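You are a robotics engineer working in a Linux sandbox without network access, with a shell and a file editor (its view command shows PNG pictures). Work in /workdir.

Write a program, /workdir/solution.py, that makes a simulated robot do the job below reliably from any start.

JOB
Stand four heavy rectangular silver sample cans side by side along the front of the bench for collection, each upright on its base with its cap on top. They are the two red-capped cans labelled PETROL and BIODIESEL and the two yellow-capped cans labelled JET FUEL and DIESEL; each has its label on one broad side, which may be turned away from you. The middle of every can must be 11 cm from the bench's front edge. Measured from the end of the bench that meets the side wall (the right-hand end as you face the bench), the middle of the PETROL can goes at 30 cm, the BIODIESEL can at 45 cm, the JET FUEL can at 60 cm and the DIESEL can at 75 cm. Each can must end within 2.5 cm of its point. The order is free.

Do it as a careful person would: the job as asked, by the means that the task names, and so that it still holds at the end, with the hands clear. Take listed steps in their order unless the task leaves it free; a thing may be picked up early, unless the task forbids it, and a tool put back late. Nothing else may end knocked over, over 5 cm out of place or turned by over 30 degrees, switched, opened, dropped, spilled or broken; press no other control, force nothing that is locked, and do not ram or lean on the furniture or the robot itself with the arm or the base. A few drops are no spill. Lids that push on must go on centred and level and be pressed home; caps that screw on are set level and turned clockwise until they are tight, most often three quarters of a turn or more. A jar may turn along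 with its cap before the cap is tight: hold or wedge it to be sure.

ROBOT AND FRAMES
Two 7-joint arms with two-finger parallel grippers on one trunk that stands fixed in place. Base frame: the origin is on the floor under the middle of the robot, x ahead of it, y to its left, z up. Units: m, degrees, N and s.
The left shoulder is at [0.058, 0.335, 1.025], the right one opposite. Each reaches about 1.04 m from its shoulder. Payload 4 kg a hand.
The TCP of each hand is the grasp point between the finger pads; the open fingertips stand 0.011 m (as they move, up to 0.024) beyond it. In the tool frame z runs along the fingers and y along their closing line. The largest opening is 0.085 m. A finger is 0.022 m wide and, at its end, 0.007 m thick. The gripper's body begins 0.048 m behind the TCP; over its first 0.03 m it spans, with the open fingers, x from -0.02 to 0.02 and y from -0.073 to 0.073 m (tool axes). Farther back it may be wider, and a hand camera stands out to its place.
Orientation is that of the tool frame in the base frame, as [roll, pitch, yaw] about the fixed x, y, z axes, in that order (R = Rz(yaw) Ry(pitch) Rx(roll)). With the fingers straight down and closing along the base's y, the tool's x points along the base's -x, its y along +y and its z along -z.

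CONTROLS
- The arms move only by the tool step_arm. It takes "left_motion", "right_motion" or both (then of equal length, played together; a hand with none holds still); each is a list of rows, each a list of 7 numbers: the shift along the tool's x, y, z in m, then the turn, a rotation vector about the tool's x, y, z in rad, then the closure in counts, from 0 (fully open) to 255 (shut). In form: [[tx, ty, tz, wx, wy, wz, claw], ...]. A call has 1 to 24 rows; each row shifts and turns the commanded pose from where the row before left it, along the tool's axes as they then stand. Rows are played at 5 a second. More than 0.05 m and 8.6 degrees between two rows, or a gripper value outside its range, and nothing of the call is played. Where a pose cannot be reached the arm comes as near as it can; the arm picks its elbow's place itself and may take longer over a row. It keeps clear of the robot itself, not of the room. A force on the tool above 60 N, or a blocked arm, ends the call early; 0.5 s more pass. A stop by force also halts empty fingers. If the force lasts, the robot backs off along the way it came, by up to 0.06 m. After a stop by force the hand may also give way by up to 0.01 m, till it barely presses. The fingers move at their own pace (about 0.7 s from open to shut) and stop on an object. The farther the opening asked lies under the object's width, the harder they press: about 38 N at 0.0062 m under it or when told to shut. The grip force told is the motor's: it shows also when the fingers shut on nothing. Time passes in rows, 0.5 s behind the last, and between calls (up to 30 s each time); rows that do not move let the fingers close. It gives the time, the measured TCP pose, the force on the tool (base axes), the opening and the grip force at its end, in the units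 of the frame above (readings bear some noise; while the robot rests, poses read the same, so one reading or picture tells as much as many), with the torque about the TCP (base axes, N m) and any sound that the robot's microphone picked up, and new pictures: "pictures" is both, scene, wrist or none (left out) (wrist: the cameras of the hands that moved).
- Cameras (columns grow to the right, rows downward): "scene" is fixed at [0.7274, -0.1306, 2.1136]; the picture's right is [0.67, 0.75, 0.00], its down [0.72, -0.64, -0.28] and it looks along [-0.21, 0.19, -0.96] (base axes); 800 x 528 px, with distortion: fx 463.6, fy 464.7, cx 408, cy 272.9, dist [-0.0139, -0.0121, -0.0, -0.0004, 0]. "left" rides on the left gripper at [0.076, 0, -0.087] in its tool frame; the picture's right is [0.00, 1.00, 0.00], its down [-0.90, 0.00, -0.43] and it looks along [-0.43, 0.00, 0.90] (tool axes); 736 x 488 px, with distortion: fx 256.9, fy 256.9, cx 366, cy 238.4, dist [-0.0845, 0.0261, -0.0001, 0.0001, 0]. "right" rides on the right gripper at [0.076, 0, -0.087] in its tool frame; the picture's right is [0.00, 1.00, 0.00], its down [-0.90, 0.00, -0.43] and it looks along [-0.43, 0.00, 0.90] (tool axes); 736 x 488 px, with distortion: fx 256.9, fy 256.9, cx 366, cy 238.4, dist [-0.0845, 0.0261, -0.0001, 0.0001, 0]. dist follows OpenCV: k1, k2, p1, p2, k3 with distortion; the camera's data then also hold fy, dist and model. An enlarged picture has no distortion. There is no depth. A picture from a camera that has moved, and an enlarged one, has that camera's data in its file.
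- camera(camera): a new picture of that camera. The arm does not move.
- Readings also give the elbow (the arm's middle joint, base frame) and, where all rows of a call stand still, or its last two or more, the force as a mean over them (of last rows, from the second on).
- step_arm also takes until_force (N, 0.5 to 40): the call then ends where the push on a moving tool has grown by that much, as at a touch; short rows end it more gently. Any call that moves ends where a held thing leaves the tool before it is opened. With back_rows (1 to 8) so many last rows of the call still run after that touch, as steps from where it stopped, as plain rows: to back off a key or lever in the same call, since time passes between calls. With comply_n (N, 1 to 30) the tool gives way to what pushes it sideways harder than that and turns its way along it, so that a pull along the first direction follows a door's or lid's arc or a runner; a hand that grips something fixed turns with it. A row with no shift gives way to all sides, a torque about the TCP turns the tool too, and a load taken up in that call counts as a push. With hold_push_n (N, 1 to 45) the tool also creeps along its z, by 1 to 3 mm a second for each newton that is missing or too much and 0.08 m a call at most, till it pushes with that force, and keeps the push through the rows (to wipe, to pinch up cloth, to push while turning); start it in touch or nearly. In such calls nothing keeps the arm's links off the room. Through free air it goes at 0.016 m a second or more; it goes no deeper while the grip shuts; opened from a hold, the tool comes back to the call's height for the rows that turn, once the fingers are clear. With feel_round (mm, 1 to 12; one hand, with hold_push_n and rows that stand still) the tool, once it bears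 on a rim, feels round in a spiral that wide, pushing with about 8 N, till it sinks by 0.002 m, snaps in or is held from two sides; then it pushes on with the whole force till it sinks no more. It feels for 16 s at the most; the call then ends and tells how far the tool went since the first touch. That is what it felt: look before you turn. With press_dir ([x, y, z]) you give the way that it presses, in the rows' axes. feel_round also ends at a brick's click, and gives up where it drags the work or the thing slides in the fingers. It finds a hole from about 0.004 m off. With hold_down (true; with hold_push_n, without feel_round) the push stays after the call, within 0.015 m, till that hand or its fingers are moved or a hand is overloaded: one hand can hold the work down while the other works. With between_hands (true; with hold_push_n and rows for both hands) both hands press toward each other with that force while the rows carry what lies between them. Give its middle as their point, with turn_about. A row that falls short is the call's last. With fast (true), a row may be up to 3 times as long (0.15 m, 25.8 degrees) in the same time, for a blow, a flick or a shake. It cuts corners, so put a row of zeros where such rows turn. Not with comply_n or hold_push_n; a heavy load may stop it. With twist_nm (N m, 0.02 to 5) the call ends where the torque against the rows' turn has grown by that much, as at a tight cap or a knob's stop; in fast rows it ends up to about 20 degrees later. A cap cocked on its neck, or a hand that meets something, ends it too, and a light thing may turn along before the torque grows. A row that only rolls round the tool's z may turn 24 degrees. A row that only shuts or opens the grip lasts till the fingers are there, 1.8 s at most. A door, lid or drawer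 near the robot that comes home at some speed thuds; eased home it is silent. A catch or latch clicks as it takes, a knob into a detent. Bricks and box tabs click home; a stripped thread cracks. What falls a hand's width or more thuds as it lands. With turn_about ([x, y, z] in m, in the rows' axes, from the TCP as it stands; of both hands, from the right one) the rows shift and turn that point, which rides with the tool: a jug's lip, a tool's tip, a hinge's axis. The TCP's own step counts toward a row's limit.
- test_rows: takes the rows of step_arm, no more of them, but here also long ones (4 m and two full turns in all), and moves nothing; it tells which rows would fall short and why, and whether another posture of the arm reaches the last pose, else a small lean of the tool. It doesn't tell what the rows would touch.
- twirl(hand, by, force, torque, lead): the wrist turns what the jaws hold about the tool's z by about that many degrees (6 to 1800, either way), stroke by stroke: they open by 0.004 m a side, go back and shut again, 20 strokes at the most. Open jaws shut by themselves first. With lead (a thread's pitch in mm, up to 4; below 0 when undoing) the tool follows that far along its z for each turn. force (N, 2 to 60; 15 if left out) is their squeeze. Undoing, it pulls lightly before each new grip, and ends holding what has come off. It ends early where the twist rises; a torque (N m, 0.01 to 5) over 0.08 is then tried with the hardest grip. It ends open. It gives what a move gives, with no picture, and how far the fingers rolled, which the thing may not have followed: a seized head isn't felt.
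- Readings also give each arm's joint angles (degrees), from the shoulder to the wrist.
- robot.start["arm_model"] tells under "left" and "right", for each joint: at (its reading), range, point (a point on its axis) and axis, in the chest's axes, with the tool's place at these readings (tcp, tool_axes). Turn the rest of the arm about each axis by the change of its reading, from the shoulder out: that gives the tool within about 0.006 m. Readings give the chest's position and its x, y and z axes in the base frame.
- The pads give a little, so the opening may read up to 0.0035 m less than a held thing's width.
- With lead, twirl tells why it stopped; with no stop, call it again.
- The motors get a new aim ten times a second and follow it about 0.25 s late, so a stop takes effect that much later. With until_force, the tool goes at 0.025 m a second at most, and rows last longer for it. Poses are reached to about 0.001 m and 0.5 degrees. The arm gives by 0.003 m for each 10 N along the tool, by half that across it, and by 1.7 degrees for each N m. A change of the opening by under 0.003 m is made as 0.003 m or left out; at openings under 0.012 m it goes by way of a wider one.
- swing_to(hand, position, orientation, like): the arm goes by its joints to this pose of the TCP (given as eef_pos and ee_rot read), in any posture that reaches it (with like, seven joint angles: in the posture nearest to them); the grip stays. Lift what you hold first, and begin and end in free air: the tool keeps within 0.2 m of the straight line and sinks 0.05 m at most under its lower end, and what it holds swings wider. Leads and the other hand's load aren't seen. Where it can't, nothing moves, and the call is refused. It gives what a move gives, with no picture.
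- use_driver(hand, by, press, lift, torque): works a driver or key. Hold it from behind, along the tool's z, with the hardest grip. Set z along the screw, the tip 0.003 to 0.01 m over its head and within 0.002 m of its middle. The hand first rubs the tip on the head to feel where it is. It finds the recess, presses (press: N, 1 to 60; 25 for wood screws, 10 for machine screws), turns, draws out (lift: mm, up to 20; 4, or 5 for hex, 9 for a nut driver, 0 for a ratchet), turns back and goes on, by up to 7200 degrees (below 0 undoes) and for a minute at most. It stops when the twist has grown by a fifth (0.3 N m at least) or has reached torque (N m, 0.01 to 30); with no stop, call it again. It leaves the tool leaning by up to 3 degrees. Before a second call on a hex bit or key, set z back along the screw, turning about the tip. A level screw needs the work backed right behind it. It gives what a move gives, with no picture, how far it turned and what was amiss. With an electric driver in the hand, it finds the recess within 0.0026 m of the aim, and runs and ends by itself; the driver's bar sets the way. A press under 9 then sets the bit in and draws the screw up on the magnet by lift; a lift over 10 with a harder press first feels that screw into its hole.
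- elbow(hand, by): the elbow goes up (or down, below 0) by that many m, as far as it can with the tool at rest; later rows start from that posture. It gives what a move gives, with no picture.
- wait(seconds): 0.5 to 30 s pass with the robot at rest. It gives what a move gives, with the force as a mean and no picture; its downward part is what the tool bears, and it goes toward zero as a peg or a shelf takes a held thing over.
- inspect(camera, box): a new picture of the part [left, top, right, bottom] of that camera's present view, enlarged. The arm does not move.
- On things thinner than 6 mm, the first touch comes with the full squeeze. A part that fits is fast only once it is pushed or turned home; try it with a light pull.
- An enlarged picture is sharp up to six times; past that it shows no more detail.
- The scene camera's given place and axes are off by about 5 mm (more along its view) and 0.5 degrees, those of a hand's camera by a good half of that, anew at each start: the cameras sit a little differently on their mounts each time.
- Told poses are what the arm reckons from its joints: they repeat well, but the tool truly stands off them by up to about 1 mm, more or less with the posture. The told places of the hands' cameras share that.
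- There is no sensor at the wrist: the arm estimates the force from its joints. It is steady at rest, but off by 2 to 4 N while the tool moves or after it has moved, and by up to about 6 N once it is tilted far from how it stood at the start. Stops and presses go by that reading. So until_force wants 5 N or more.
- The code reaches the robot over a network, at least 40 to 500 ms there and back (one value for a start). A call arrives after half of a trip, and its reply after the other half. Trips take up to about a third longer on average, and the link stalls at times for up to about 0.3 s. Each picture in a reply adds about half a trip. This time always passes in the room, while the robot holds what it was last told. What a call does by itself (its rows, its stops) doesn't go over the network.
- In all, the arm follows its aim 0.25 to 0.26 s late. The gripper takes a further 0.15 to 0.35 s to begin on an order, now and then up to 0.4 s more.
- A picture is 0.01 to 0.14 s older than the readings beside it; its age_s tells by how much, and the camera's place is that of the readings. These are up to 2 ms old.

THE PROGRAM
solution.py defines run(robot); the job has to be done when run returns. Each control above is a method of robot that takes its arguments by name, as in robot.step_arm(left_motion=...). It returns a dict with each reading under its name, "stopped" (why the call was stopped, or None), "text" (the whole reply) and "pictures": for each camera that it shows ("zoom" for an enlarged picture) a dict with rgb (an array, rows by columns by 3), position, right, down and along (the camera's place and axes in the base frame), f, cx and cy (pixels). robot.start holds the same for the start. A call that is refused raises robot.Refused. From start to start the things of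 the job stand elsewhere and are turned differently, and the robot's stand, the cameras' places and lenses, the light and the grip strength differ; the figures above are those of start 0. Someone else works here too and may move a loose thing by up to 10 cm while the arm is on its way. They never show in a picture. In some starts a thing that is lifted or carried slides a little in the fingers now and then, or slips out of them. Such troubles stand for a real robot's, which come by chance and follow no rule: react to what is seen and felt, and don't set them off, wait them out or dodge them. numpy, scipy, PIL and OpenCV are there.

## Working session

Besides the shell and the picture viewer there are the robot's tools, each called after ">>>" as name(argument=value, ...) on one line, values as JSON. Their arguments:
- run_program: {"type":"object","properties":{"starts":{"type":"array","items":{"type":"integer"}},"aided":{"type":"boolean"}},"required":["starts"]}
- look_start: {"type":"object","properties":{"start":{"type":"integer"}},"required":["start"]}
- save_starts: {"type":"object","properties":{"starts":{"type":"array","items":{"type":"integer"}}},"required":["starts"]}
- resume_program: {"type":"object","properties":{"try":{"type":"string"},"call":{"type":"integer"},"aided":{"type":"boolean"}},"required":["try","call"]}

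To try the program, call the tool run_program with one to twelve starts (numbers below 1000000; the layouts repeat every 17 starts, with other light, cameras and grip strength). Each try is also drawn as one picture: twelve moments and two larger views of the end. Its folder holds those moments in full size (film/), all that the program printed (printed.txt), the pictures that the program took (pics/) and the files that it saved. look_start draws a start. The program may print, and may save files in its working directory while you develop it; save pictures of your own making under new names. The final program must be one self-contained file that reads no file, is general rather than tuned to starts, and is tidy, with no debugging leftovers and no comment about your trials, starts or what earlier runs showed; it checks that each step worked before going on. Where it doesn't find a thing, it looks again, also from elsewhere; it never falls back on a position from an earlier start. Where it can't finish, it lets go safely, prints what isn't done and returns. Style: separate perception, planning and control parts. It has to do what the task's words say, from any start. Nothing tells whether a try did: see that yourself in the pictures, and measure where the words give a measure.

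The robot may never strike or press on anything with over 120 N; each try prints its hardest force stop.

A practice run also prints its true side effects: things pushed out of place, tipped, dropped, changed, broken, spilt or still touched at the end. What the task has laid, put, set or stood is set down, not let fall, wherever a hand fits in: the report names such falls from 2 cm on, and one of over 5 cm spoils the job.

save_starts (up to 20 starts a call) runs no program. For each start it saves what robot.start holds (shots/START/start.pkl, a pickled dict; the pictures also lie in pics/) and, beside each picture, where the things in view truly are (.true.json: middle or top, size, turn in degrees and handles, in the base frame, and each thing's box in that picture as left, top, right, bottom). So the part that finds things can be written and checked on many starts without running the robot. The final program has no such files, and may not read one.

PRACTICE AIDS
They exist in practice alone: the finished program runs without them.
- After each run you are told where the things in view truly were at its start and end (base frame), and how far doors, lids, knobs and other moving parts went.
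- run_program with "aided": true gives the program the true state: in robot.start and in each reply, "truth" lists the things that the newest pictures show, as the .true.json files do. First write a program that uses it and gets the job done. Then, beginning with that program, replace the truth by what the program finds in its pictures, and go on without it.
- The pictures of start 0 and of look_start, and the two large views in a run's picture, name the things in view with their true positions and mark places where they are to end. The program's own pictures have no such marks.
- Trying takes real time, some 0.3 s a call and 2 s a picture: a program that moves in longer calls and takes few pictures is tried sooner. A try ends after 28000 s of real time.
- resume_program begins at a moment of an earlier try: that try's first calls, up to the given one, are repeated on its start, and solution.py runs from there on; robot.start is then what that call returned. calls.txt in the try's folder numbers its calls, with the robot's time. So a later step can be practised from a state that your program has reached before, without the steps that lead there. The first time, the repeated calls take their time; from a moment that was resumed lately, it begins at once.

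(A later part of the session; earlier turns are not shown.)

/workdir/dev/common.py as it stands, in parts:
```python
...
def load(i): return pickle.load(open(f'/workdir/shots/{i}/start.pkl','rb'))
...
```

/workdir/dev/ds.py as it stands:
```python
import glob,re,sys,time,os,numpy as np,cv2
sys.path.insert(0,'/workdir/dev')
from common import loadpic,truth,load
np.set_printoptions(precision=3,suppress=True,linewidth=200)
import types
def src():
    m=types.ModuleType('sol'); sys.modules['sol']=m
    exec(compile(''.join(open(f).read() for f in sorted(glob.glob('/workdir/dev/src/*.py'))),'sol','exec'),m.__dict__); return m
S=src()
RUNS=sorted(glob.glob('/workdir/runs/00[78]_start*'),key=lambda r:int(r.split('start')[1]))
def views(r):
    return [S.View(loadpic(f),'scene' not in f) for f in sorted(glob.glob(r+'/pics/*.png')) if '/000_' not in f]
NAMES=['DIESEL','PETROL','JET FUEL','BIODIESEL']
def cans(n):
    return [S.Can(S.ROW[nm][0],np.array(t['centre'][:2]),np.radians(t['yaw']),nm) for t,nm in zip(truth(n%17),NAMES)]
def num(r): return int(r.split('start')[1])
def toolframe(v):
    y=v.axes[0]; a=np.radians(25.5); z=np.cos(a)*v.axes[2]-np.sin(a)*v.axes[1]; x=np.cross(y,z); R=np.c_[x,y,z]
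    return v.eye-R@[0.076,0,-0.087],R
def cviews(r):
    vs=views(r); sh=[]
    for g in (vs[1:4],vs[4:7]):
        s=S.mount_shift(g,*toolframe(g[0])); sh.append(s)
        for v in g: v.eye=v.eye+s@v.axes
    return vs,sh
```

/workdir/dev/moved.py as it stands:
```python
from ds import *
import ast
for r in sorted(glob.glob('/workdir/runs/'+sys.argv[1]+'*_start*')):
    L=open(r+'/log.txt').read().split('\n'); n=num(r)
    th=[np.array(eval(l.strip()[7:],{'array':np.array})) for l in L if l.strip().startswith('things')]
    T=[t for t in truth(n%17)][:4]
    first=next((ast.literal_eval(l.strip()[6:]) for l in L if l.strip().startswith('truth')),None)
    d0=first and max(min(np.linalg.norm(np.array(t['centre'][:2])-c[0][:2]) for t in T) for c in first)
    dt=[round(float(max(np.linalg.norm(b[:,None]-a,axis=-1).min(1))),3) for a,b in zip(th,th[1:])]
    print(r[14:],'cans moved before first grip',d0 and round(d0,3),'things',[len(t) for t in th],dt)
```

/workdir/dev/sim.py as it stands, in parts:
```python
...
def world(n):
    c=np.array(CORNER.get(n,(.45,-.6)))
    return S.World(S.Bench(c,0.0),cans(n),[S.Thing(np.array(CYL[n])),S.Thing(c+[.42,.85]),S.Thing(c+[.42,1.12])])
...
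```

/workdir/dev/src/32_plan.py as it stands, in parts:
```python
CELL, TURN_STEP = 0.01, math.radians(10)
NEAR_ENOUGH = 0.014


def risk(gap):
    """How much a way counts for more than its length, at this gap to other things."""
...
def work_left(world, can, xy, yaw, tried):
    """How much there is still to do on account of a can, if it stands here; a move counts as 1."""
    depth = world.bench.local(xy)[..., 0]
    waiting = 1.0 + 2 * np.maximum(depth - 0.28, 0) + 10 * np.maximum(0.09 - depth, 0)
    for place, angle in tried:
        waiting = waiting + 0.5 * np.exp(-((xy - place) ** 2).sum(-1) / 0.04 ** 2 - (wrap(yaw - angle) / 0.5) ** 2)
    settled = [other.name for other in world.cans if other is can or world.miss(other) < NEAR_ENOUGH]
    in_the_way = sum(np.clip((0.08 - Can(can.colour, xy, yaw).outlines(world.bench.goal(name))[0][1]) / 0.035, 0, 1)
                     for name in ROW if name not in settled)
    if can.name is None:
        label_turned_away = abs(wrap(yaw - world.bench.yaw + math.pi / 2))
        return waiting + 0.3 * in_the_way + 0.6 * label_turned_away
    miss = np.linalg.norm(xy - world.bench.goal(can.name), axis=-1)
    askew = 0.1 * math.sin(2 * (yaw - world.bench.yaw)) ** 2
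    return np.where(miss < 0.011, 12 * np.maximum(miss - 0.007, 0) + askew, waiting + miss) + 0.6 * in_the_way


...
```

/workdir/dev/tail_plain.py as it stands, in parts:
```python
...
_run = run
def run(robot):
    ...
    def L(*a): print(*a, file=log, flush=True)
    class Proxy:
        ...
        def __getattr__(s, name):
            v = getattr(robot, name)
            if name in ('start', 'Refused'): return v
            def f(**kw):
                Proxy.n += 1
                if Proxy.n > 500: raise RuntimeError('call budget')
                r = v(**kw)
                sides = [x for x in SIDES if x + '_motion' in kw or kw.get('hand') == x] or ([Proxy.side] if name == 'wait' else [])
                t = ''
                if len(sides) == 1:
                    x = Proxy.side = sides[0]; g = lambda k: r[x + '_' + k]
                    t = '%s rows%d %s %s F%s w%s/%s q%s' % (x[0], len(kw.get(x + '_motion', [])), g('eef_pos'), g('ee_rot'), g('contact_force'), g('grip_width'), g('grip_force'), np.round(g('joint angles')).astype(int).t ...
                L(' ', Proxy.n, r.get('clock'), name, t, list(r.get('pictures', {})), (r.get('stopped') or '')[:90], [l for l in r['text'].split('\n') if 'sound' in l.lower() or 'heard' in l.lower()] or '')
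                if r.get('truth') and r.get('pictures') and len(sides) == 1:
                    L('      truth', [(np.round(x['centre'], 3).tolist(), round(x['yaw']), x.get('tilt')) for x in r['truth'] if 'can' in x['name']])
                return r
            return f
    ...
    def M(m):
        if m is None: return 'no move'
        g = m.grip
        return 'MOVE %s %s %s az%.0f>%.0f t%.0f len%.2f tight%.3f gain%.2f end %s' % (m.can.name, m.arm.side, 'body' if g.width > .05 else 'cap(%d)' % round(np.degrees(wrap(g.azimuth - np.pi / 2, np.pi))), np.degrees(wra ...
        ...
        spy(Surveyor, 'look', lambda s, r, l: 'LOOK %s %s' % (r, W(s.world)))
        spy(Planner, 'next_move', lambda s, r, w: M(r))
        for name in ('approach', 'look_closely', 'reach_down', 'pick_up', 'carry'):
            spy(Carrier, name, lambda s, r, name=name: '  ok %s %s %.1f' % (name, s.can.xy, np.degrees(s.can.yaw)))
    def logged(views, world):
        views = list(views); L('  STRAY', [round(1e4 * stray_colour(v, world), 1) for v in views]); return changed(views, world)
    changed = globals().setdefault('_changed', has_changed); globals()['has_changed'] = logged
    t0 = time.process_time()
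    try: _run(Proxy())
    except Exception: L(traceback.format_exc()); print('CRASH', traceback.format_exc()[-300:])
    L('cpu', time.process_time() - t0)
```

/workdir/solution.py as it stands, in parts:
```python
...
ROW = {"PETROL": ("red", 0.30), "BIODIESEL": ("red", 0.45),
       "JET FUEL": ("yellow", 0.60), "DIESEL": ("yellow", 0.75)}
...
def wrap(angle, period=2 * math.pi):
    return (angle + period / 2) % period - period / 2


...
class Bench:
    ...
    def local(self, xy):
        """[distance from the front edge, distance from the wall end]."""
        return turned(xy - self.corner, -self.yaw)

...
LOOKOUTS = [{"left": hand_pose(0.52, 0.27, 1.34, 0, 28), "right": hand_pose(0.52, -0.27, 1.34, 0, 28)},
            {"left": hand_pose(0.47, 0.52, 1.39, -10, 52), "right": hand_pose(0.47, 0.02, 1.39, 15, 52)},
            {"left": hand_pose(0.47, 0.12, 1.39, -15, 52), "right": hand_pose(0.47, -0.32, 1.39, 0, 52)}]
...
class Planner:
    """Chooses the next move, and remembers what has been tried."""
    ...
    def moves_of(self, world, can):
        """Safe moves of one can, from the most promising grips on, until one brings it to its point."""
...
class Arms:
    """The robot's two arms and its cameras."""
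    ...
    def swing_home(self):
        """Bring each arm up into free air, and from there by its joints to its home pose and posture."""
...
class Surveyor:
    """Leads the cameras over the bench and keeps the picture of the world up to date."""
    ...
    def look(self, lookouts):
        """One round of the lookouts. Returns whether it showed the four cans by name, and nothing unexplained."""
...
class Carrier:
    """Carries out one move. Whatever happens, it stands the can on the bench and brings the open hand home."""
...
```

>>> run_program(starts=[77,78,79,80,81,82,84,85,86,87,88,89], aided=true)

```text
start 77: the program ran to its end; ended at 353 s after 107 calls; force stops 0; side effects: none; picture: runs/015_start77/film.png
truly, at the start (base frame, m): sample can middle [0.697, 0.464, 1.092], turned -70.0 degrees; sample can middle [0.688, -0.043, 1.092], turned -175.0 degrees; sample can middle [0.732, 0.106, 1.092], turned -120.0 degrees; sample can middle [0.861, 0.087, 1.092], turned -92.0 degrees
truly, at the end (base frame, m): sample can middle [0.558, 0.151, 1.092], turned -90.0 degrees; sample can middle [0.558, -0.298, 1.092], turned -175.0 degrees; sample can middle [0.558, 0.0, 1.092], turned -90.0 degrees; sample can middle [0.559, -0.149, 1.092], turned -91.0 degrees
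All four cans stand on their points.

start 78: the program ran to its end; ended at 275 s after 97 calls; force stops 0; side effects: none; picture: runs/015_start78/film.png
truly, at the start (base frame, m): sample can middle [0.507, 0.254, 1.092], turned -70.0 degrees; sample can middle [0.499, -0.255, 1.092], turned -175.0 degrees; sample can middle [0.527, -0.032, 1.092], turned -120.0 degrees; sample can middle [0.681, -0.046, 1.092], turned -92.0 degrees; measuring cylinder middle [0.723, -0.271, 1.12], turned -82.0 degrees
truly, at the end (base frame, m): sample can middle [0.559, 0.152, 1.092], turned -89.0 degrees; sample can middle [0.561, -0.298, 1.092], turned -175.0 degrees; sample can middle [0.562, 0.005, 1.092], turned -100.0 degrees; sample can middle [0.562, -0.148, 1.092], turned -92.0 degrees; measuring cylinder middle [0.723, -0.271, 1.12], turned -82.0 degrees
All four cans stand on their points.

start 79: the program ran to its end; ended at 291 s after 100 calls; force stops 0; side effects: none; picture: runs/015_start79/film.png
truly, at the start (base frame, m): sample can middle [0.766, 0.23, 1.092], turned -70.0 degrees; sample can middle [0.777, -0.285, 1.092], turned -175.0 degrees; sample can middle [0.753, 0.082, 1.092], turned -120.0 degrees; sample can middle [0.883, 0.07, 1.092], turned -92.0 degrees
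truly, at the end (base frame, m): sample can middle [0.613, 0.151, 1.092], turned -90.0 degrees; sample can middle [0.61, -0.3, 1.092], turned -175.0 degrees; sample can middle [0.611, 0.0, 1.092], turned -90.0 degrees; sample can middle [0.611, -0.15, 1.092], turned -91.0 degrees
All four cans stand on their points.

start 80: the program ran to its end; ended at 320 s after 120 calls; force stops 0; side effects: none; picture: runs/015_start80/film.png
truly, at the start (base frame, m): sample can middle [0.529, 0.198, 1.092], turned -70.0 degrees; sample can middle [0.494, -0.3, 1.092], turned -175.0 degrees; sample can middle [0.511, -0.026, 1.092], turned -120.0 degrees; sample can middle [0.685, -0.048, 1.092], turned -92.0 degrees; measuring cylinder middle [0.704, -0.271, 1.12], turned -82.0 degrees
truly, at the end (base frame, m): sample can middle [0.564, 0.147, 1.092], turned 0.0 degrees; sample can middle [0.563, -0.301, 1.092], turned -176.0 degrees; sample can middle [0.564, -0.001, 1.092], turned 180.0 degrees; sample can middle [0.565, -0.151, 1.092], turned -92.0 degrees; measuring cylinder middle [0.704, -0.271, 1.12], turned -82.0 degrees
JET FUEL: the can no longer hangs free in the fingers
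All four cans stand on their points.

start 81: the program ran to its end; ended at 344 s after 100 calls; force stops 0; side effects: none; picture: runs/015_start81/film.png
truly, at the start (base frame, m): sample can middle [0.668, 0.245, 1.092], turned -70.0 degrees; sample can middle [0.687, -0.18, 1.092], turned -175.0 degrees; sample can middle [0.69, 0.096, 1.092], turned -120.0 degrees; sample can middle [0.846, 0.101, 1.092], turned -92.0 degrees
truly, at the end (base frame, m): sample can middle [0.561, 0.247, 1.092], turned -90.0 degrees; sample can middle [0.561, -0.202, 1.092], turned -175.0 degrees; sample can middle [0.56, 0.099, 1.092], turned -90.0 degrees; sample can middle [0.563, -0.051, 1.092], turned -92.0 degrees
All four cans stand on their points.

start 82: the program ran to its end; ended at 336 s after 118 calls; force stops 0; side effects: none; picture: runs/015_start82/film.png
truly, at the start (base frame, m): sample can middle [0.718, 0.173, 1.092], turned -70.0 degrees; sample can middle [0.744, -0.136, 1.092], turned -175.0 degrees; sample can middle [0.742, -0.008, 1.092], turned -120.0 degrees; sample can middle [0.873, 0.029, 1.092], turned -92.0 degrees
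truly, at the end (base frame, m): sample can middle [0.611, 0.147, 1.092], turned -80.0 degrees; sample can middle [0.611, -0.301, 1.092], turned -175.0 degrees; sample can middle [0.616, -0.004, 1.092], turned -91.0 degrees; sample can middle [0.609, -0.154, 1.092], turned -92.0 degrees
DIESEL: the can no longer hangs free in the fingers
JET FUEL: the can did not come up
JET FUEL: the can no longer hangs free in the fingers
All four cans stand on their points.

start 84: the program ran to its end; ended at 324 s after 101 calls; force stops 0; side effects: none; picture: runs/015_start84/film.png
truly, at the start (base frame, m): sample can middle [0.759, 0.245, 1.092], turned -70.0 degrees; sample can middle [0.734, -0.17, 1.092], turned -175.0 degrees; sample can middle [0.74, 0.064, 1.092], turned -120.0 degrees; sample can middle [0.88, 0.079, 1.092], turned -92.0 degrees
truly, at the end (base frame, m): sample can middle [0.559, 0.15, 1.092], turned -90.0 degrees; sample can middle [0.56, -0.3, 1.092], turned -175.0 degrees; sample can middle [0.561, 0.002, 1.092], turned -90.0 degrees; sample can middle [0.562, -0.149, 1.092], turned -91.0 degrees
All four cans stand on their points.

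start 85: the program ran to its end; ended at 307 s after 101 calls; force stops 0; side effects: none; picture: runs/015_start85/film.png
truly, at the start (base frame, m): sample can middle [0.706, 0.334, 1.092], turned -70.0 degrees; sample can middle [0.724, -0.231, 1.092], turned -175.0 degrees; sample can middle [0.686, -0.017, 1.092], turned -120.0 degrees; sample can middle [0.819, -0.056, 1.092], turned -92.0 degrees
truly, at the end (base frame, m): sample can middle [0.561, 0.247, 1.092], turned -90.0 degrees; sample can middle [0.562, -0.202, 1.092], turned -176.0 degrees; sample can middle [0.562, 0.1, 1.092], turned -90.0 degrees; sample can middle [0.564, -0.053, 1.092], turned -91.0 degrees
All four cans stand on their points.

start 86: the program ran to its end; ended at 420 s after 139 calls; force stops 0; side effects: none; picture: runs/015_start86/film.png
truly, at the start (base frame, m): sample can middle [0.673, 0.307, 1.092], turned -70.0 degrees; sample can middle [0.704, -0.166, 1.092], turned -175.0 degrees; sample can middle [0.663, -0.002, 1.092], turned -120.0 degrees; sample can middle [0.787, 0.025, 1.092], turned -92.0 degrees
truly, at the end (base frame, m): sample can middle [0.605, 0.198, 1.092], turned -88.0 degrees; sample can middle [0.607, -0.25, 1.092], turned -175.0 degrees; sample can middle [0.607, 0.052, 1.092], turned -90.0 degrees; sample can middle [0.608, -0.1, 1.092], turned -91.0 degrees
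JET FUEL: the can no longer hangs free in the fingers
DIESEL: the can no longer hangs free in the fingers
DIESEL: the can did not come up
DIESEL: the can no longer hangs free in the fingers
All four cans stand on their points.

start 87: the program ran to its end; ended at 289 s after 102 calls; force stops 0; side effects: none; picture: runs/015_start87/film.png
truly, at the start (base frame, m): sample can middle [0.694, 0.163, 1.092], turned -70.0 degrees; sample can middle [0.711, -0.288, 1.092], turned -175.0 degrees; sample can middle [0.687, -0.063, 1.092], turned -120.0 degrees; sample can middle [0.826, -0.077, 1.092], turned -92.0 degrees
truly, at the end (base frame, m): sample can middle [0.562, 0.148, 1.092], turned -80.0 degrees; sample can middle [0.561, -0.3, 1.092], turned -175.0 degrees; sample can middle [0.561, 0.001, 1.092], turned -90.0 degrees; sample can middle [0.562, -0.15, 1.092], turned -92.0 degrees
All four cans stand on their points.

start 88: the program ran to its end; ended at 303 s after 103 calls; force stops 0; side effects: none; picture: runs/015_start88/film.png
truly, at the start (base frame, m): sample can middle [0.704, 0.368, 1.092], turned -70.0 degrees; sample can middle [0.727, -0.195, 1.092], turned -175.0 degrees; sample can middle [0.721, 0.048, 1.092], turned -120.0 degrees; sample can middle [0.856, 0.062, 1.092], turned -92.0 degrees
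truly, at the end (base frame, m): sample can middle [0.56, 0.149, 1.092], turned -91.0 degrees; sample can middle [0.557, -0.3, 1.092], turned -176.0 degrees; sample can middle [0.559, 0.002, 1.092], turned -90.0 degrees; sample can middle [0.559, -0.15, 1.092], turned -93.0 degrees
All four cans stand on their points.

start 89: the program ran to its end; ended at 304 s after 99 calls; force stops 0; side effects: none; picture: runs/015_start89/film.png
truly, at the start (base frame, m): sample can middle [0.557, 0.322, 1.092], turned -70.0 degrees; sample can middle [0.554, -0.218, 1.092], turned -175.0 degrees; sample can middle [0.577, -0.033, 1.092], turned -120.0 degrees; sample can middle [0.711, -0.052, 1.092], turned -92.0 degrees; measuring cylinder middle [0.703, -0.271, 1.12], turned -82.0 degrees
truly, at the end (base frame, m): sample can middle [0.563, 0.148, 1.092], turned -90.0 degrees; sample can middle [0.564, -0.301, 1.092], turned -175.0 degrees; sample can middle [0.564, -0.002, 1.092], turned -90.0 degrees; sample can middle [0.563, -0.152, 1.092], turned -92.0 degrees; measuring cylinder middle [0.703, -0.271, 1.12], turned -82.0 degrees
All four cans stand on their points.
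```

```bash
cd /workdir; grep -h STRAY runs/015*/log.txt | sort | uniq -c | sort -k1 -n -r | head; grep -h "^LOOK" runs/015*/log.txt | awk '{print $2, $NF}' | sort | uniq -c; awk '$7<0 || $7>4' dev/stress.log; wc -l dev/stress.log; ls dev/st_*; grep -E "^(LOOK|MOVE|!!)" runs/015_start86/log.txt | cut -c1-150; cd dev; python3 moved.py 015
```

```text
    145   STRAY [0.0, 0.0]
     10   STRAY [0.0]
      6   STRAY [0.2, 0.0]
      4   STRAY [0.1, 0.0]
      2   STRAY [0.0, 0.6]
      1   STRAY [0.3, 0.0]
      1   STRAY [0.1]
      1 False 0.0
     55 True 0.0
      1 True 0.1
      1 True 0.2
      1 True 0.4
      1 True 0.6
      1 True 0.8
90 dev/stress.log
LOOK True bench [ 0.497  -0.5504] 0.00 stray 0.0
MOVE PETROL right body az5>5 t30 len0.13 tight0.015 gain1.52 end [ 0.607  -0.2504 -3.0493]
LOOK True bench [ 0.497  -0.5504] 0.00 stray 0.0
MOVE JET FUEL right body az60>90 t50 len0.07 tight0.030 gain1.31 end [ 0.607   0.0496 -1.5761]
!! carry Slip('the can no longer hangs free in the fingers')
LOOK True bench [ 0.497  -0.5504] 0.00 stray 0.0
MOVE DIESEL left cap(0) az20>-0 t35 len0.13 tight0.022 gain0.82 end [ 0.607   0.1996 -1.5756]
!! carry Slip('the can no longer hangs free in the fingers')
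!! pick_up Slip('the can did not come up')
!! carry Slip('the can no longer hangs free in the fingers')
LOOK True bench [ 0.497  -0.5504] 0.00 stray 0.0
MOVE BIODIESEL left cap(0) az-2>-2 t55 len0.24 tight0.036 gain0.92 end [ 0.607  -0.1004 -1.602 ]
LOOK True bench [ 0.497  -0.5504] 0.00 stray 0.0
015_start77 cans moved before first grip 0.0 things [3, 3, 3, 3, 3] [0.002, 0.011, 0.005, 0.004]
015_start78 cans moved before first grip 0.0 things [3, 3, 3, 3, 3] [0.002, 0.001, 0.003, 0.002]
015_start79 cans moved before first grip 0.0 things [3, 3, 3, 3, 3] [0.002, 0.002, 0.007, 0.01]
015_start80 cans moved before first grip 0.0 things [3, 3, 3, 3, 3, 3] [0.002, 0.004, 0.005, 0.005, 0.005]
015_start81 cans moved before first grip 0.0 things [3, 3, 3, 3, 3] [0.01, 0.001, 0.004, 0.001]
015_start82 cans moved before first grip 0.0 things [3, 3, 3, 3, 3] [0.004, 0.001, 0.004, 0.004]
015_start84 cans moved before first grip 0.0 things [3, 3, 3, 3, 3] [0.011, 0.006, 0.018, 0.016]
015_start85 cans moved before first grip 0.0 things [3, 3, 3, 3, 3] [0.004, 0.003, 0.003, 0.002]
015_start86 cans moved before first grip 0.0 things [3, 3, 3, 3, 3] [0.005, 0.002, 0.004, 0.003]
015_start87 cans moved before first grip 0.0 things [3, 3, 3, 3, 3] [0.005, 0.003, 0.005, 0.001]
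015_start88 cans moved before first grip 0.0 things [3, 3, 3, 3, 3] [0.001, 0.003, 0.004, 0.002]
015_start89 cans moved before first grip 0.0 things [3, 3, 3, 3, 3] [0.001, 0.002, 0.006, 0.005]ls: cannot access 'dev/st_*': No such file or directory
```

```bash
cd /workdir/dev; python3 - <<'EOF'
s=open('tail_plain.py').read()
s=s.replace("if name in ('start', 'Refused'): return v","if name == 'start': return {**v, **Proxy.last}\n            if name == 'Refused': return v")
s=s.replace("        n = 0\n","        n = 0; last = {}\n").replace("> 500","> 900")
s=s.replace("                r = v(**kw)\n","                r = v(**kw)\n                if 'left_eef_pos' in r: Proxy.last = r\n")
s=s.replace("    try: _run(Proxy())\n","""    def prepare():
        mode = int(abs(robot.start['pictures']['scene']['position'][0]) * 1e4) % 3
        if mode == 0:
            print('swapped row first'); keep = dict(ROW)
            for a, b in (('PETROL', 'BIODIESEL'), ('JET FUEL', 'DIESEL')): ROW[a], ROW[b] = ROW[b], ROW[a]
            _run(Proxy()); ROW.update(keep); return
        colour = 'yellow' if mode == 1 else 'red'; print('turning away', colour)
        keep = globals()['work_left']
        globals()['work_left'] = lambda world, can, xy, yaw, tried: 2 * abs(wrap(yaw - math.pi / 2)) + 1.0 * np.linalg.norm(xy - can.xy, axis=-1) + 3 * np.maximum(world.bench.local(xy)[..., 0] - 0.28, 0) + 10 * np.maximum(0.09 - world.bench.local(xy)[..., 0], 0)
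        arms = Arms(Proxy()); sv, pl = Surveyor(arms), Planner(arms.models)
        for _ in range(7):
            arms.swing_home(); sv.look(LOOKOUTS); arms.swing_home(); w = sv.world
            ms = [m for c in w.cans if c.colour == colour and abs(wrap(c.yaw - math.pi / 2)) > 0.6 for m in pl.moves_of(w, c)]
            if not ms: break
            m = max(ms, key=lambda m: m.gain); L(M(m))
            try: Carrier(arms, w, m).run()
            except Trouble as t: L('trouble', t)
        print([(c.name, round(math.degrees(c.yaw))) for c in w.cans])
        globals()['work_left'] = keep
    try:
        prepare(); L('PHASE 2'); print('phase 2'); _run(Proxy())
""")
open('tail_twice.py','w').write(s)
EOF
cat src/*.py tail_twice.py > ../solution.py; python3 -c "import ast;ast.parse(open('/workdir/solution.py').read())"
```

```text
(no output)
```

>>> run_program(starts=[77,78,81,85,87,88], aided=true)

```text
start 77: the program ran to its end; ended at 1037 s after 269 calls; force stops 0; side effects: none; picture: runs/016_start77/film.png
truly, at the start (base frame, m): sample can middle [0.697, 0.464, 1.092], turned -70.0 degrees; sample can middle [0.688, -0.043, 1.092], turned -175.0 degrees; sample can middle [0.732, 0.106, 1.092], turned -120.0 degrees; sample can middle [0.861, 0.087, 1.092], turned -92.0 degrees
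truly, at the end (base frame, m): sample can middle [0.558, 0.152, 1.092], turned -90.0 degrees; sample can middle [0.559, -0.298, 1.092], turned 85.0 degrees; sample can middle [0.565, -0.003, 1.092], turned -96.0 degrees; sample can middle [0.56, -0.148, 1.092], turned 0.0 degrees
turning away red
[('PETROL', 85), ('BIODIESEL', 89), ('JET FUEL', -120), ('DIESEL', -70)]
phase 2
PETROL: the can no longer hangs free in the fingers
JET FUEL: the can no longer hangs free in the fingers
All four cans stand on their points.

start 78: the program ran to its end; ended at 813 s after 236 calls; force stops 0; side effects: none; picture: runs/016_start78/film.png
truly, at the start (base frame, m): sample can middle [0.507, 0.254, 1.092], turned -70.0 degrees; sample can middle [0.499, -0.255, 1.092], turned -175.0 degrees; sample can middle [0.527, -0.032, 1.092], turned -120.0 degrees; sample can middle [0.681, -0.046, 1.092], turned -92.0 degrees; measuring cylinder middle [0.723, -0.271, 1.12], turned -82.0 degrees
truly, at the end (base frame, m): sample can middle [0.563, 0.152, 1.092], turned 0.0 degrees; sample can middle [0.56, -0.298, 1.092], turned 116.0 degrees; sample can middle [0.56, 0.003, 1.092], turned 180.0 degrees; sample can middle [0.562, -0.145, 1.092], turned 59.0 degrees; measuring cylinder middle [0.723, -0.271, 1.12], turned -82.0 degrees
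turning away red
BIODIESEL: the can did not come up
BIODIESEL: the can no longer hangs free in the fingers
[('BIODIESEL', 89), ('PETROL', 95), ('DIESEL', -70), ('JET FUEL', -120)]
phase 2
PETROL: the can no longer hangs free in the fingers
All four cans stand on their points.

start 81: the program ran to its end; ended at 1120 s after 272 calls; force stops 0; side effects: none; picture: runs/016_start81/film.png
truly, at the start (base frame, m): sample can middle [0.668, 0.245, 1.092], turned -70.0 degrees; sample can middle [0.687, -0.18, 1.092], turned -175.0 degrees; sample can middle [0.69, 0.096, 1.092], turned -120.0 degrees; sample can middle [0.846, 0.101, 1.092], turned -92.0 degrees
truly, at the end (base frame, m): sample can middle [0.561, 0.249, 1.092], turned 90.0 degrees; sample can middle [0.563, -0.201, 1.092], turned -175.0 degrees; sample can middle [0.559, 0.093, 1.092], turned -179.0 degrees; sample can middle [0.562, -0.051, 1.092], turned -92.0 degrees
turning away yellow
[('PETROL', -175), ('BIODIESEL', -92), ('JET FUEL', 90), ('DIESEL', 90)]
phase 2
All four cans stand on their points.

start 85: the program ran to its end; ended at 833 s after 214 calls; force stops 0; side effects: none; picture: runs/016_start85/film.png
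truly, at the start (base frame, m): sample can middle [0.706, 0.334, 1.092], turned -70.0 degrees; sample can middle [0.724, -0.231, 1.092], turned -175.0 degrees; sample can middle [0.686, -0.017, 1.092], turned -120.0 degrees; sample can middle [0.819, -0.056, 1.092], turned -92.0 degrees
truly, at the end (base frame, m): sample can middle [0.562, 0.247, 1.092], turned -89.0 degrees; sample can middle [0.562, -0.203, 1.092], turned 94.0 degrees; sample can middle [0.562, 0.096, 1.092], turned -90.0 degrees; sample can middle [0.562, -0.055, 1.092], turned 98.0 degrees
turning away red
[('BIODIESEL', 88), ('PETROL', 95), ('JET FUEL', -120), ('DIESEL', -70)]
phase 2
All four cans stand on their points.

start 87: the program ran to its end; ended at 801 s after 212 calls; force stops 0; side effects: none; picture: runs/016_start87/film.png
truly, at the start (base frame, m): sample can middle [0.694, 0.163, 1.092], turned -70.0 degrees; sample can middle [0.711, -0.288, 1.092], turned -175.0 degrees; sample can middle [0.687, -0.063, 1.092], turned -120.0 degrees; sample can middle [0.826, -0.077, 1.092], turned -92.0 degrees
truly, at the end (base frame, m): sample can middle [0.562, 0.148, 1.092], turned -80.0 degrees; sample can middle [0.562, -0.3, 1.092], turned 97.0 degrees; sample can middle [0.56, 0.001, 1.092], turned -90.0 degrees; sample can middle [0.562, -0.148, 1.092], turned 87.0 degrees
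turning away red
[('PETROL', 87), ('BIODIESEL', 87), ('DIESEL', -70), ('JET FUEL', -120)]
phase 2
All four cans stand on their points.

start 88: the program ran to its end; ended at 1423 s after 394 calls; force stops 0; side effects: none; picture: runs/016_start88/film.png
truly, at the start (base frame, m): sample can middle [0.704, 0.368, 1.092], turned -70.0 degrees; sample can middle [0.727, -0.195, 1.092], turned -175.0 degrees; sample can middle [0.721, 0.048, 1.092], turned -120.0 degrees; sample can middle [0.856, 0.062, 1.092], turned -92.0 degrees
truly, at the end (base frame, m): sample can middle [0.562, 0.149, 1.092], turned -90.0 degrees; sample can middle [0.557, -0.3, 1.092], turned -87.0 degrees; sample can middle [0.561, 0.0, 1.092], turned -90.0 degrees; sample can middle [0.555, -0.156, 1.092], turned -4.0 degrees
turning away red
[('BIODIESEL', 88), ('PETROL', 93), ('JET FUEL', -120), ('DIESEL', -71)]
phase 2
All four cans stand on their points.
```

```bash
cd /workdir; for r in 88 77 81; do echo == $r; sed -n '/PHASE 2/,$p' runs/016_start$r/log.txt | grep -E "^(LOOK|MOVE|!!|no move|    (None|PETROL|BIOD|JET|DIES))" | awk '/^LOOK/{printf "%s ", $2; next} /^    /{next} {print}' | cut -c1-170; done; sed -n '/PHASE 2/,$p' runs/016_start88/log.txt | grep -E "^(LOOK|MOVE|    [A-Z].* red)" | cut -c1-120 | uniq | head -70
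```

```text
== 88
False False False MOVE DIESEL left cap(0) az19>-1 t35 len0.26 tight0.070 gain0.94 end [ 0.561   0.15   -1.5864]
False False False MOVE None right body az88>-22 t30 len0.36 tight0.041 gain1.58 end [ 0.6735 -0.3768 -0.3866]
False False False MOVE JET FUEL right body az59>89 t40 len0.17 tight0.037 gain1.03 end [ 0.5597 -0.     -1.5832]
False False False MOVE None right cap(15) az18>-92 t45 len0.45 tight0.028 gain0.54 end [ 0.536  -0.5221 -0.2906]
False False False MOVE None right body az-17>-87 t40 len0.02 tight0.015 gain0.51 end [ 0.5355 -0.5024 -1.5189]
False False True MOVE BIODIESEL right body az-24>-4 t20 len0.25 tight0.028 gain1.14 end [ 0.5539 -0.1557 -0.0611]
False False True MOVE PETROL right cap(-30) az-27>-27 t45 len0.20 tight0.023 gain0.62 end [ 0.557  -0.3    -1.5233]
True 
== 77
False False False MOVE DIESEL left cap(0) az20>-0 t45 len0.34 tight0.084 gain1.00 end [ 0.5579  0.1519 -1.5772]
False False False MOVE None right body az90>-20 t30 len0.23 tight0.032 gain1.61 end [ 0.682  -0.2206 -0.3535]
True MOVE BIODIESEL right body az-20>-0 t30 len0.14 tight0.036 gain1.05 end [ 0.5579 -0.1481 -0.0015]
True MOVE PETROL right cap(0) az-5>-5 t45 len0.37 tight0.030 gain0.93 end [ 0.5579 -0.2981  1.4814]
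!! carry Slip('the can no longer hangs free in the fingers')
True MOVE JET FUEL left cap(0) az-30>-0 t35 len0.22 tight0.038 gain0.89 end [ 0.5579  0.0019 -1.5718]
!! carry Slip('the can no longer hangs free in the fingers')
True 
== 81
False False False MOVE PETROL right body az5>5 t30 len0.13 tight0.033 gain1.04 end [ 0.5614 -0.2005 -3.0539]
False False False MOVE None left body az-90>20 t40 len0.17 tight0.030 gain1.60 end [0.6992 0.0531 3.4982]
True MOVE DIESEL right body az90>90 t50 len0.07 tight0.048 gain1.55 end [0.5595 0.2495 1.5736]
True MOVE JET FUEL left body az21>1 t40 len0.15 tight0.035 gain1.02 end [ 0.5587  0.0924 -3.1255]
True MOVE BIODIESEL left cap(0) az-2>-2 t55 len0.33 tight0.042 gain1.21 end [ 0.5608 -0.0505 -1.5974]
True 
LOOK False bench [ 0.4444 -0.5991] -0.50 stray 0.0
    None red [ 0.5436 -0.0566] 88 miss inf
    None red [ 0.7264 -0.1929] 93 miss inf
LOOK False bench [ 0.4444 -0.5991] -0.50 stray 0.1
    None red [ 0.7258 -0.1922] 93 miss inf
    None red [ 0.5435 -0.0566] 88 miss inf
LOOK False bench [ 0.4444 -0.5991] -0.50 stray 0.0
    None red [ 0.7259 -0.1922] 93 miss inf
    None red [ 0.5434 -0.0566] 88 miss inf
MOVE DIESEL left cap(0) az19>-1 t35 len0.26 tight0.070 gain0.94 end [ 0.561   0.15   -1.5864]
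LOOK False bench [ 0.4444 -0.5991] -0.50 stray 0.0
    None red [ 0.5438 -0.0564] 88 miss inf
    None red [ 0.7266 -0.193 ] 93 miss inf
LOOK False bench [ 0.4444 -0.5991] -0.50 stray 0.0
    None red [ 0.7258 -0.1922] 93 miss inf
    None red [ 0.5434 -0.0566] 88 miss inf
LOOK False bench [ 0.4444 -0.5991] -0.50 stray 0.0
    None red [ 0.7259 -0.1924] 93 miss inf
    None red [ 0.5435 -0.0568] 88 miss inf
MOVE None right body az88>-22 t30 len0.36 tight0.041 gain1.58 end [ 0.6735 -0.3768 -0.3866]
LOOK False bench [ 0.4444 -0.5991] -0.50 stray 0.0
    None red [ 0.6743 -0.3763] -23 miss inf
    None red [ 0.7262 -0.1928] 93 miss inf
LOOK False bench [ 0.4444 -0.5991] -0.50 stray 0.0
    None red [ 0.7259 -0.1923] 93 miss inf
    None red [ 0.6739 -0.376 ] -23 miss inf
LOOK False bench [ 0.4444 -0.5991] -0.50 stray 0.0
    None red [ 0.7259 -0.1923] 93 miss inf
    None red [ 0.6739 -0.3759] -23 miss inf
MOVE JET FUEL right body az59>89 t40 len0.17 tight0.037 gain1.03 end [ 0.5597 -0.     -1.5832]
LOOK False bench [ 0.4444 -0.5991] -0.50 stray 0.0
    None red [ 0.6743 -0.3765] -23 miss inf
    None red [ 0.7264 -0.193 ] 93 miss inf
LOOK False bench [ 0.4444 -0.5991] -0.50 stray 0.0
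    None red [ 0.7259 -0.1923] 93 miss inf
    None red [ 0.6739 -0.3758] -23 miss inf
LOOK False bench [ 0.4444 -0.5991] -0.50 stray 0.0
    None red [ 0.726  -0.1921] 93 miss inf
    None red [ 0.674  -0.3759] -23 miss inf
MOVE None right cap(15) az18>-92 t45 len0.45 tight0.028 gain0.54 end [ 0.536  -0.5221 -0.2906]
LOOK False bench [ 0.4444 -0.5991] -0.50 stray 0.0
    None red [ 0.6744 -0.3765] -23 miss inf
    None red [ 0.5356 -0.5228] -17 miss inf
LOOK False bench [ 0.4444 -0.5991] -0.50 stray 0.0
    None red [ 0.6738 -0.376 ] -23 miss inf
    None red [ 0.5353 -0.5225] -17 miss inf
LOOK False bench [ 0.4444 -0.5991] -0.50 stray 0.0
    None red [ 0.674  -0.3758] -23 miss inf
    None red [ 0.5355 -0.5224] -17 miss inf
MOVE None right body az-17>-87 t40 len0.02 tight0.015 gain0.51 end [ 0.5355 -0.5024 -1.5189]
LOOK False bench [ 0.4444 -0.5991] -0.50 stray 0.0
    None red [ 0.6743 -0.3766] -23 miss inf
    None red [ 0.5331 -0.5014] -87 miss inf
LOOK False bench [ 0.4444 -0.5991] -0.50 stray 0.0
    None red [ 0.674  -0.3759] -23 miss inf
    None red [ 0.5327 -0.5012] -87 miss inf
LOOK True bench [ 0.4444 -0.5991] -0.50 stray 0.0
    BIODIESEL red [ 0.6739 -0.3757] -24 miss 0.254
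    PETROL red [ 0.5323 -0.5012] -87 miss 0.203
MOVE BIODIESEL right body az-24>-4 t20 len0.25 tight0.028 gain1.14 end [ 0.5539 -0.1557 -0.0611]
LOOK False bench [ 0.4444 -0.5991] -0.50 stray 0.0
    BIODIESEL red [ 0.5545 -0.1542] -4 miss 0.006
    PETROL red [ 0.5328 -0.5013] -87 miss 0.203
LOOK False bench [ 0.4444 -0.5991] -0.50 stray 0.0
    BIODIESEL red [ 0.554  -0.1536] -4 miss 0.006
    PETROL red [ 0.5323 -0.5011] -87 miss 0.203
LOOK True bench [ 0.4444 -0.5991] -0.50 stray 0.0
    BIODIESEL red [ 0.5539 -0.1537] -4 miss 0.006
    PETROL red [ 0.5325 -0.5015] -87 miss 0.203
MOVE PETROL right cap(-30) az-27>-27 t45 len0.20 tight0.023 gain0.62 end [ 0.557  -0.3    -1.5233]
```

View /workdir/runs/016_start88/film.png

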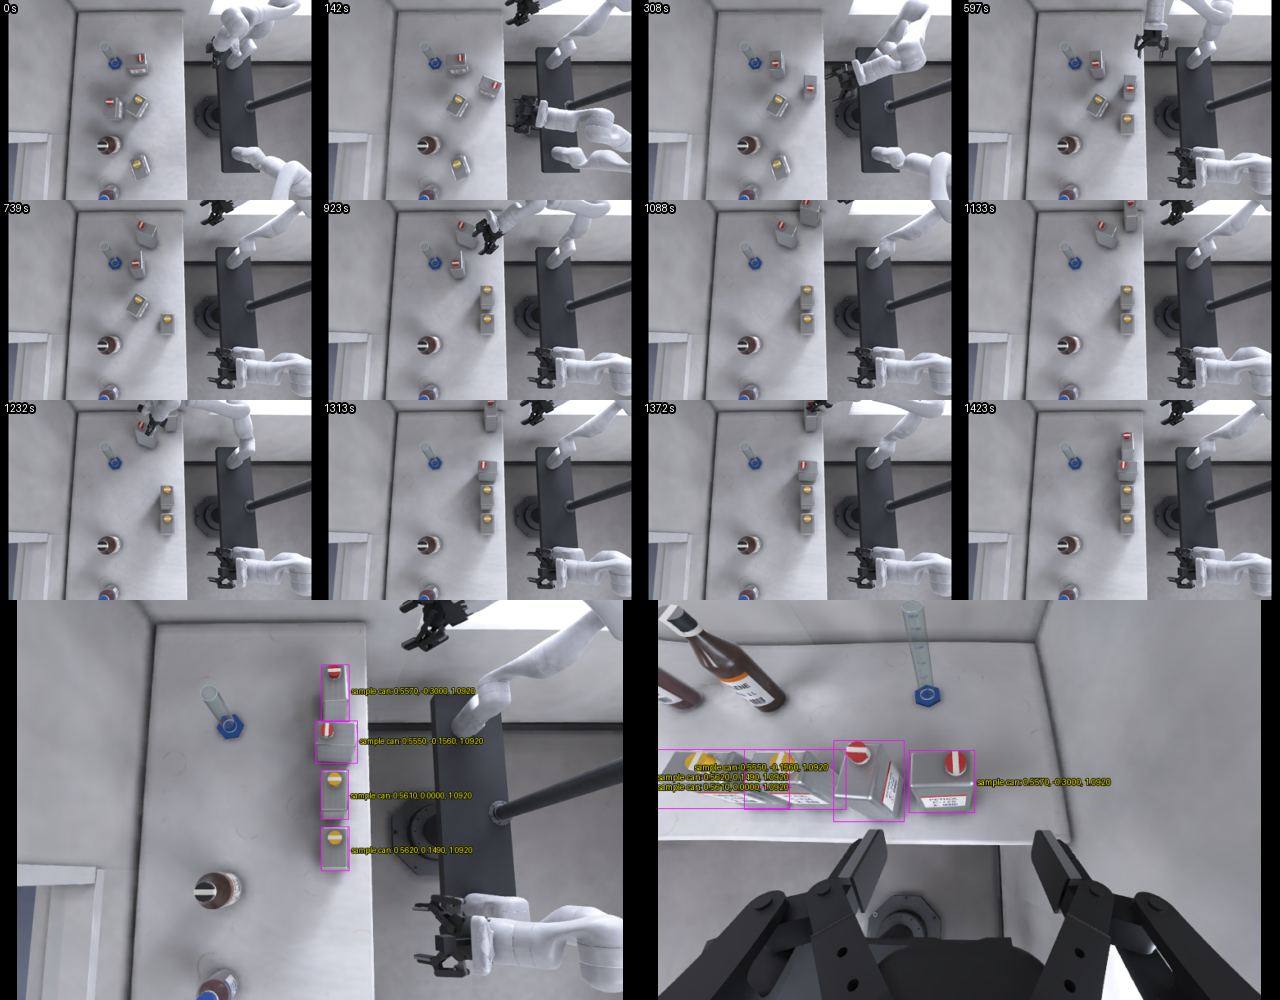

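```bash
cd /workdir/dev; python3 - <<'EOF'
p='src/32_plan.py'; s=open(p).read()
s=s.replace('''        label_turned_away = abs(wrap(yaw - world.bench.yaw + math.pi / 2))
''','''        to_reader = READER - xy
        label_turned_away = abs(wrap(yaw - math.pi / 2 - np.arctan2(to_reader[..., 1], to_reader[..., 0])))
''')
s=s.replace('''NEAR_ENOUGH = 0.014
''','''NEAR_ENOUGH = 0.014
# A label that faces this place can be read from one of the lookouts.
READER = np.array([0.30, 0.05])
''')
open(p,'w').write(s)
s=open('tail_twice.py').read()
s=s.replace("mode = int(abs(robot.start['pictures']['scene']['position'][0]) * 1e4) % 3","mode = 2 if abs(robot.start['pictures']['scene']['position'][0] - %r) < 1e-6 else 0" % __import__('json').load(open('../runs/016_start88/pics/000_scene.json'))['position'][0])
open('tail_twice2.py','w').write(s)
EOF
cat src/*.py tail_twice2.py > ../solution.py; grep -n "mode =" ../solution.py
```

```text
1421:        mode = 2 if abs(robot.start['pictures']['scene']['position'][0] - 0.5849) < 1e-6 else 0
1422:        if mode == 0:
1426:        colour = 'yellow' if mode == 1 else 'red'; print('turning away', colour)
```

>>> run_program(starts=[88,78,85], aided=true)

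```text
start 88: the program ran to its end; ended at 951 s after 258 calls; force stops 0; side effects: none; picture: runs/017_start88/film.png
truly, at the start (base frame, m): sample can middle [0.704, 0.368, 1.092], turned -70.0 degrees; sample can middle [0.727, -0.195, 1.092], turned -175.0 degrees; sample can middle [0.721, 0.048, 1.092], turned -120.0 degrees; sample can middle [0.856, 0.062, 1.092], turned -92.0 degrees
truly, at the end (base frame, m): sample can middle [0.56, 0.149, 1.092], turned -91.0 degrees; sample can middle [0.557, -0.301, 1.092], turned 92.0 degrees; sample can middle [0.56, 0.001, 1.092], turned -90.0 degrees; sample can middle [0.558, -0.15, 1.092], turned -22.0 degrees
turning away red
[('BIODIESEL', 88), ('PETROL', 92), ('JET FUEL', -121), ('DIESEL', -71)]
phase 2
All four cans stand on their points.

start 78: the program ran to its end; ended at 968 s after 301 calls; force stops 0; side effects: none; picture: runs/017_start78/film.png
truly, at the start (base frame, m): sample can middle [0.507, 0.254, 1.092], turned -70.0 degrees; sample can middle [0.499, -0.255, 1.092], turned -175.0 degrees; sample can middle [0.527, -0.032, 1.092], turned -120.0 degrees; sample can middle [0.681, -0.046, 1.092], turned -92.0 degrees; measuring cylinder middle [0.723, -0.271, 1.12], turned -82.0 degrees
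truly, at the end (base frame, m): sample can middle [0.559, 0.151, 1.092], turned -88.0 degrees; sample can middle [0.562, -0.298, 1.092], turned -155.0 degrees; sample can middle [0.559, 0.002, 1.092], turned -180.0 degrees; sample can middle [0.559, -0.149, 1.092], turned -92.0 degrees; measuring cylinder middle [0.723, -0.271, 1.12], turned -82.0 degrees
swapped row first
All four cans stand on their points.
phase 2
DIESEL: the can no longer hangs free in the fingers
All four cans stand on their points.

start 85: the program ran to its end; ended at 870 s after 246 calls; force stops 0; side effects: none; picture: runs/017_start85/film.png
truly, at the start (base frame, m): sample can middle [0.706, 0.334, 1.092], turned -70.0 degrees; sample can middle [0.724, -0.231, 1.092], turned -175.0 degrees; sample can middle [0.686, -0.017, 1.092], turned -120.0 degrees; sample can middle [0.819, -0.056, 1.092], turned -92.0 degrees
truly, at the end (base frame, m): sample can middle [0.562, 0.247, 1.092], turned -90.0 degrees; sample can middle [0.562, -0.203, 1.092], turned -175.0 degrees; sample can middle [0.561, 0.097, 1.092], turned -90.0 degrees; sample can middle [0.562, -0.052, 1.092], turned -92.0 degrees
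swapped row first
All four cans stand on their points.
phase 2
All four cans stand on their points.
```

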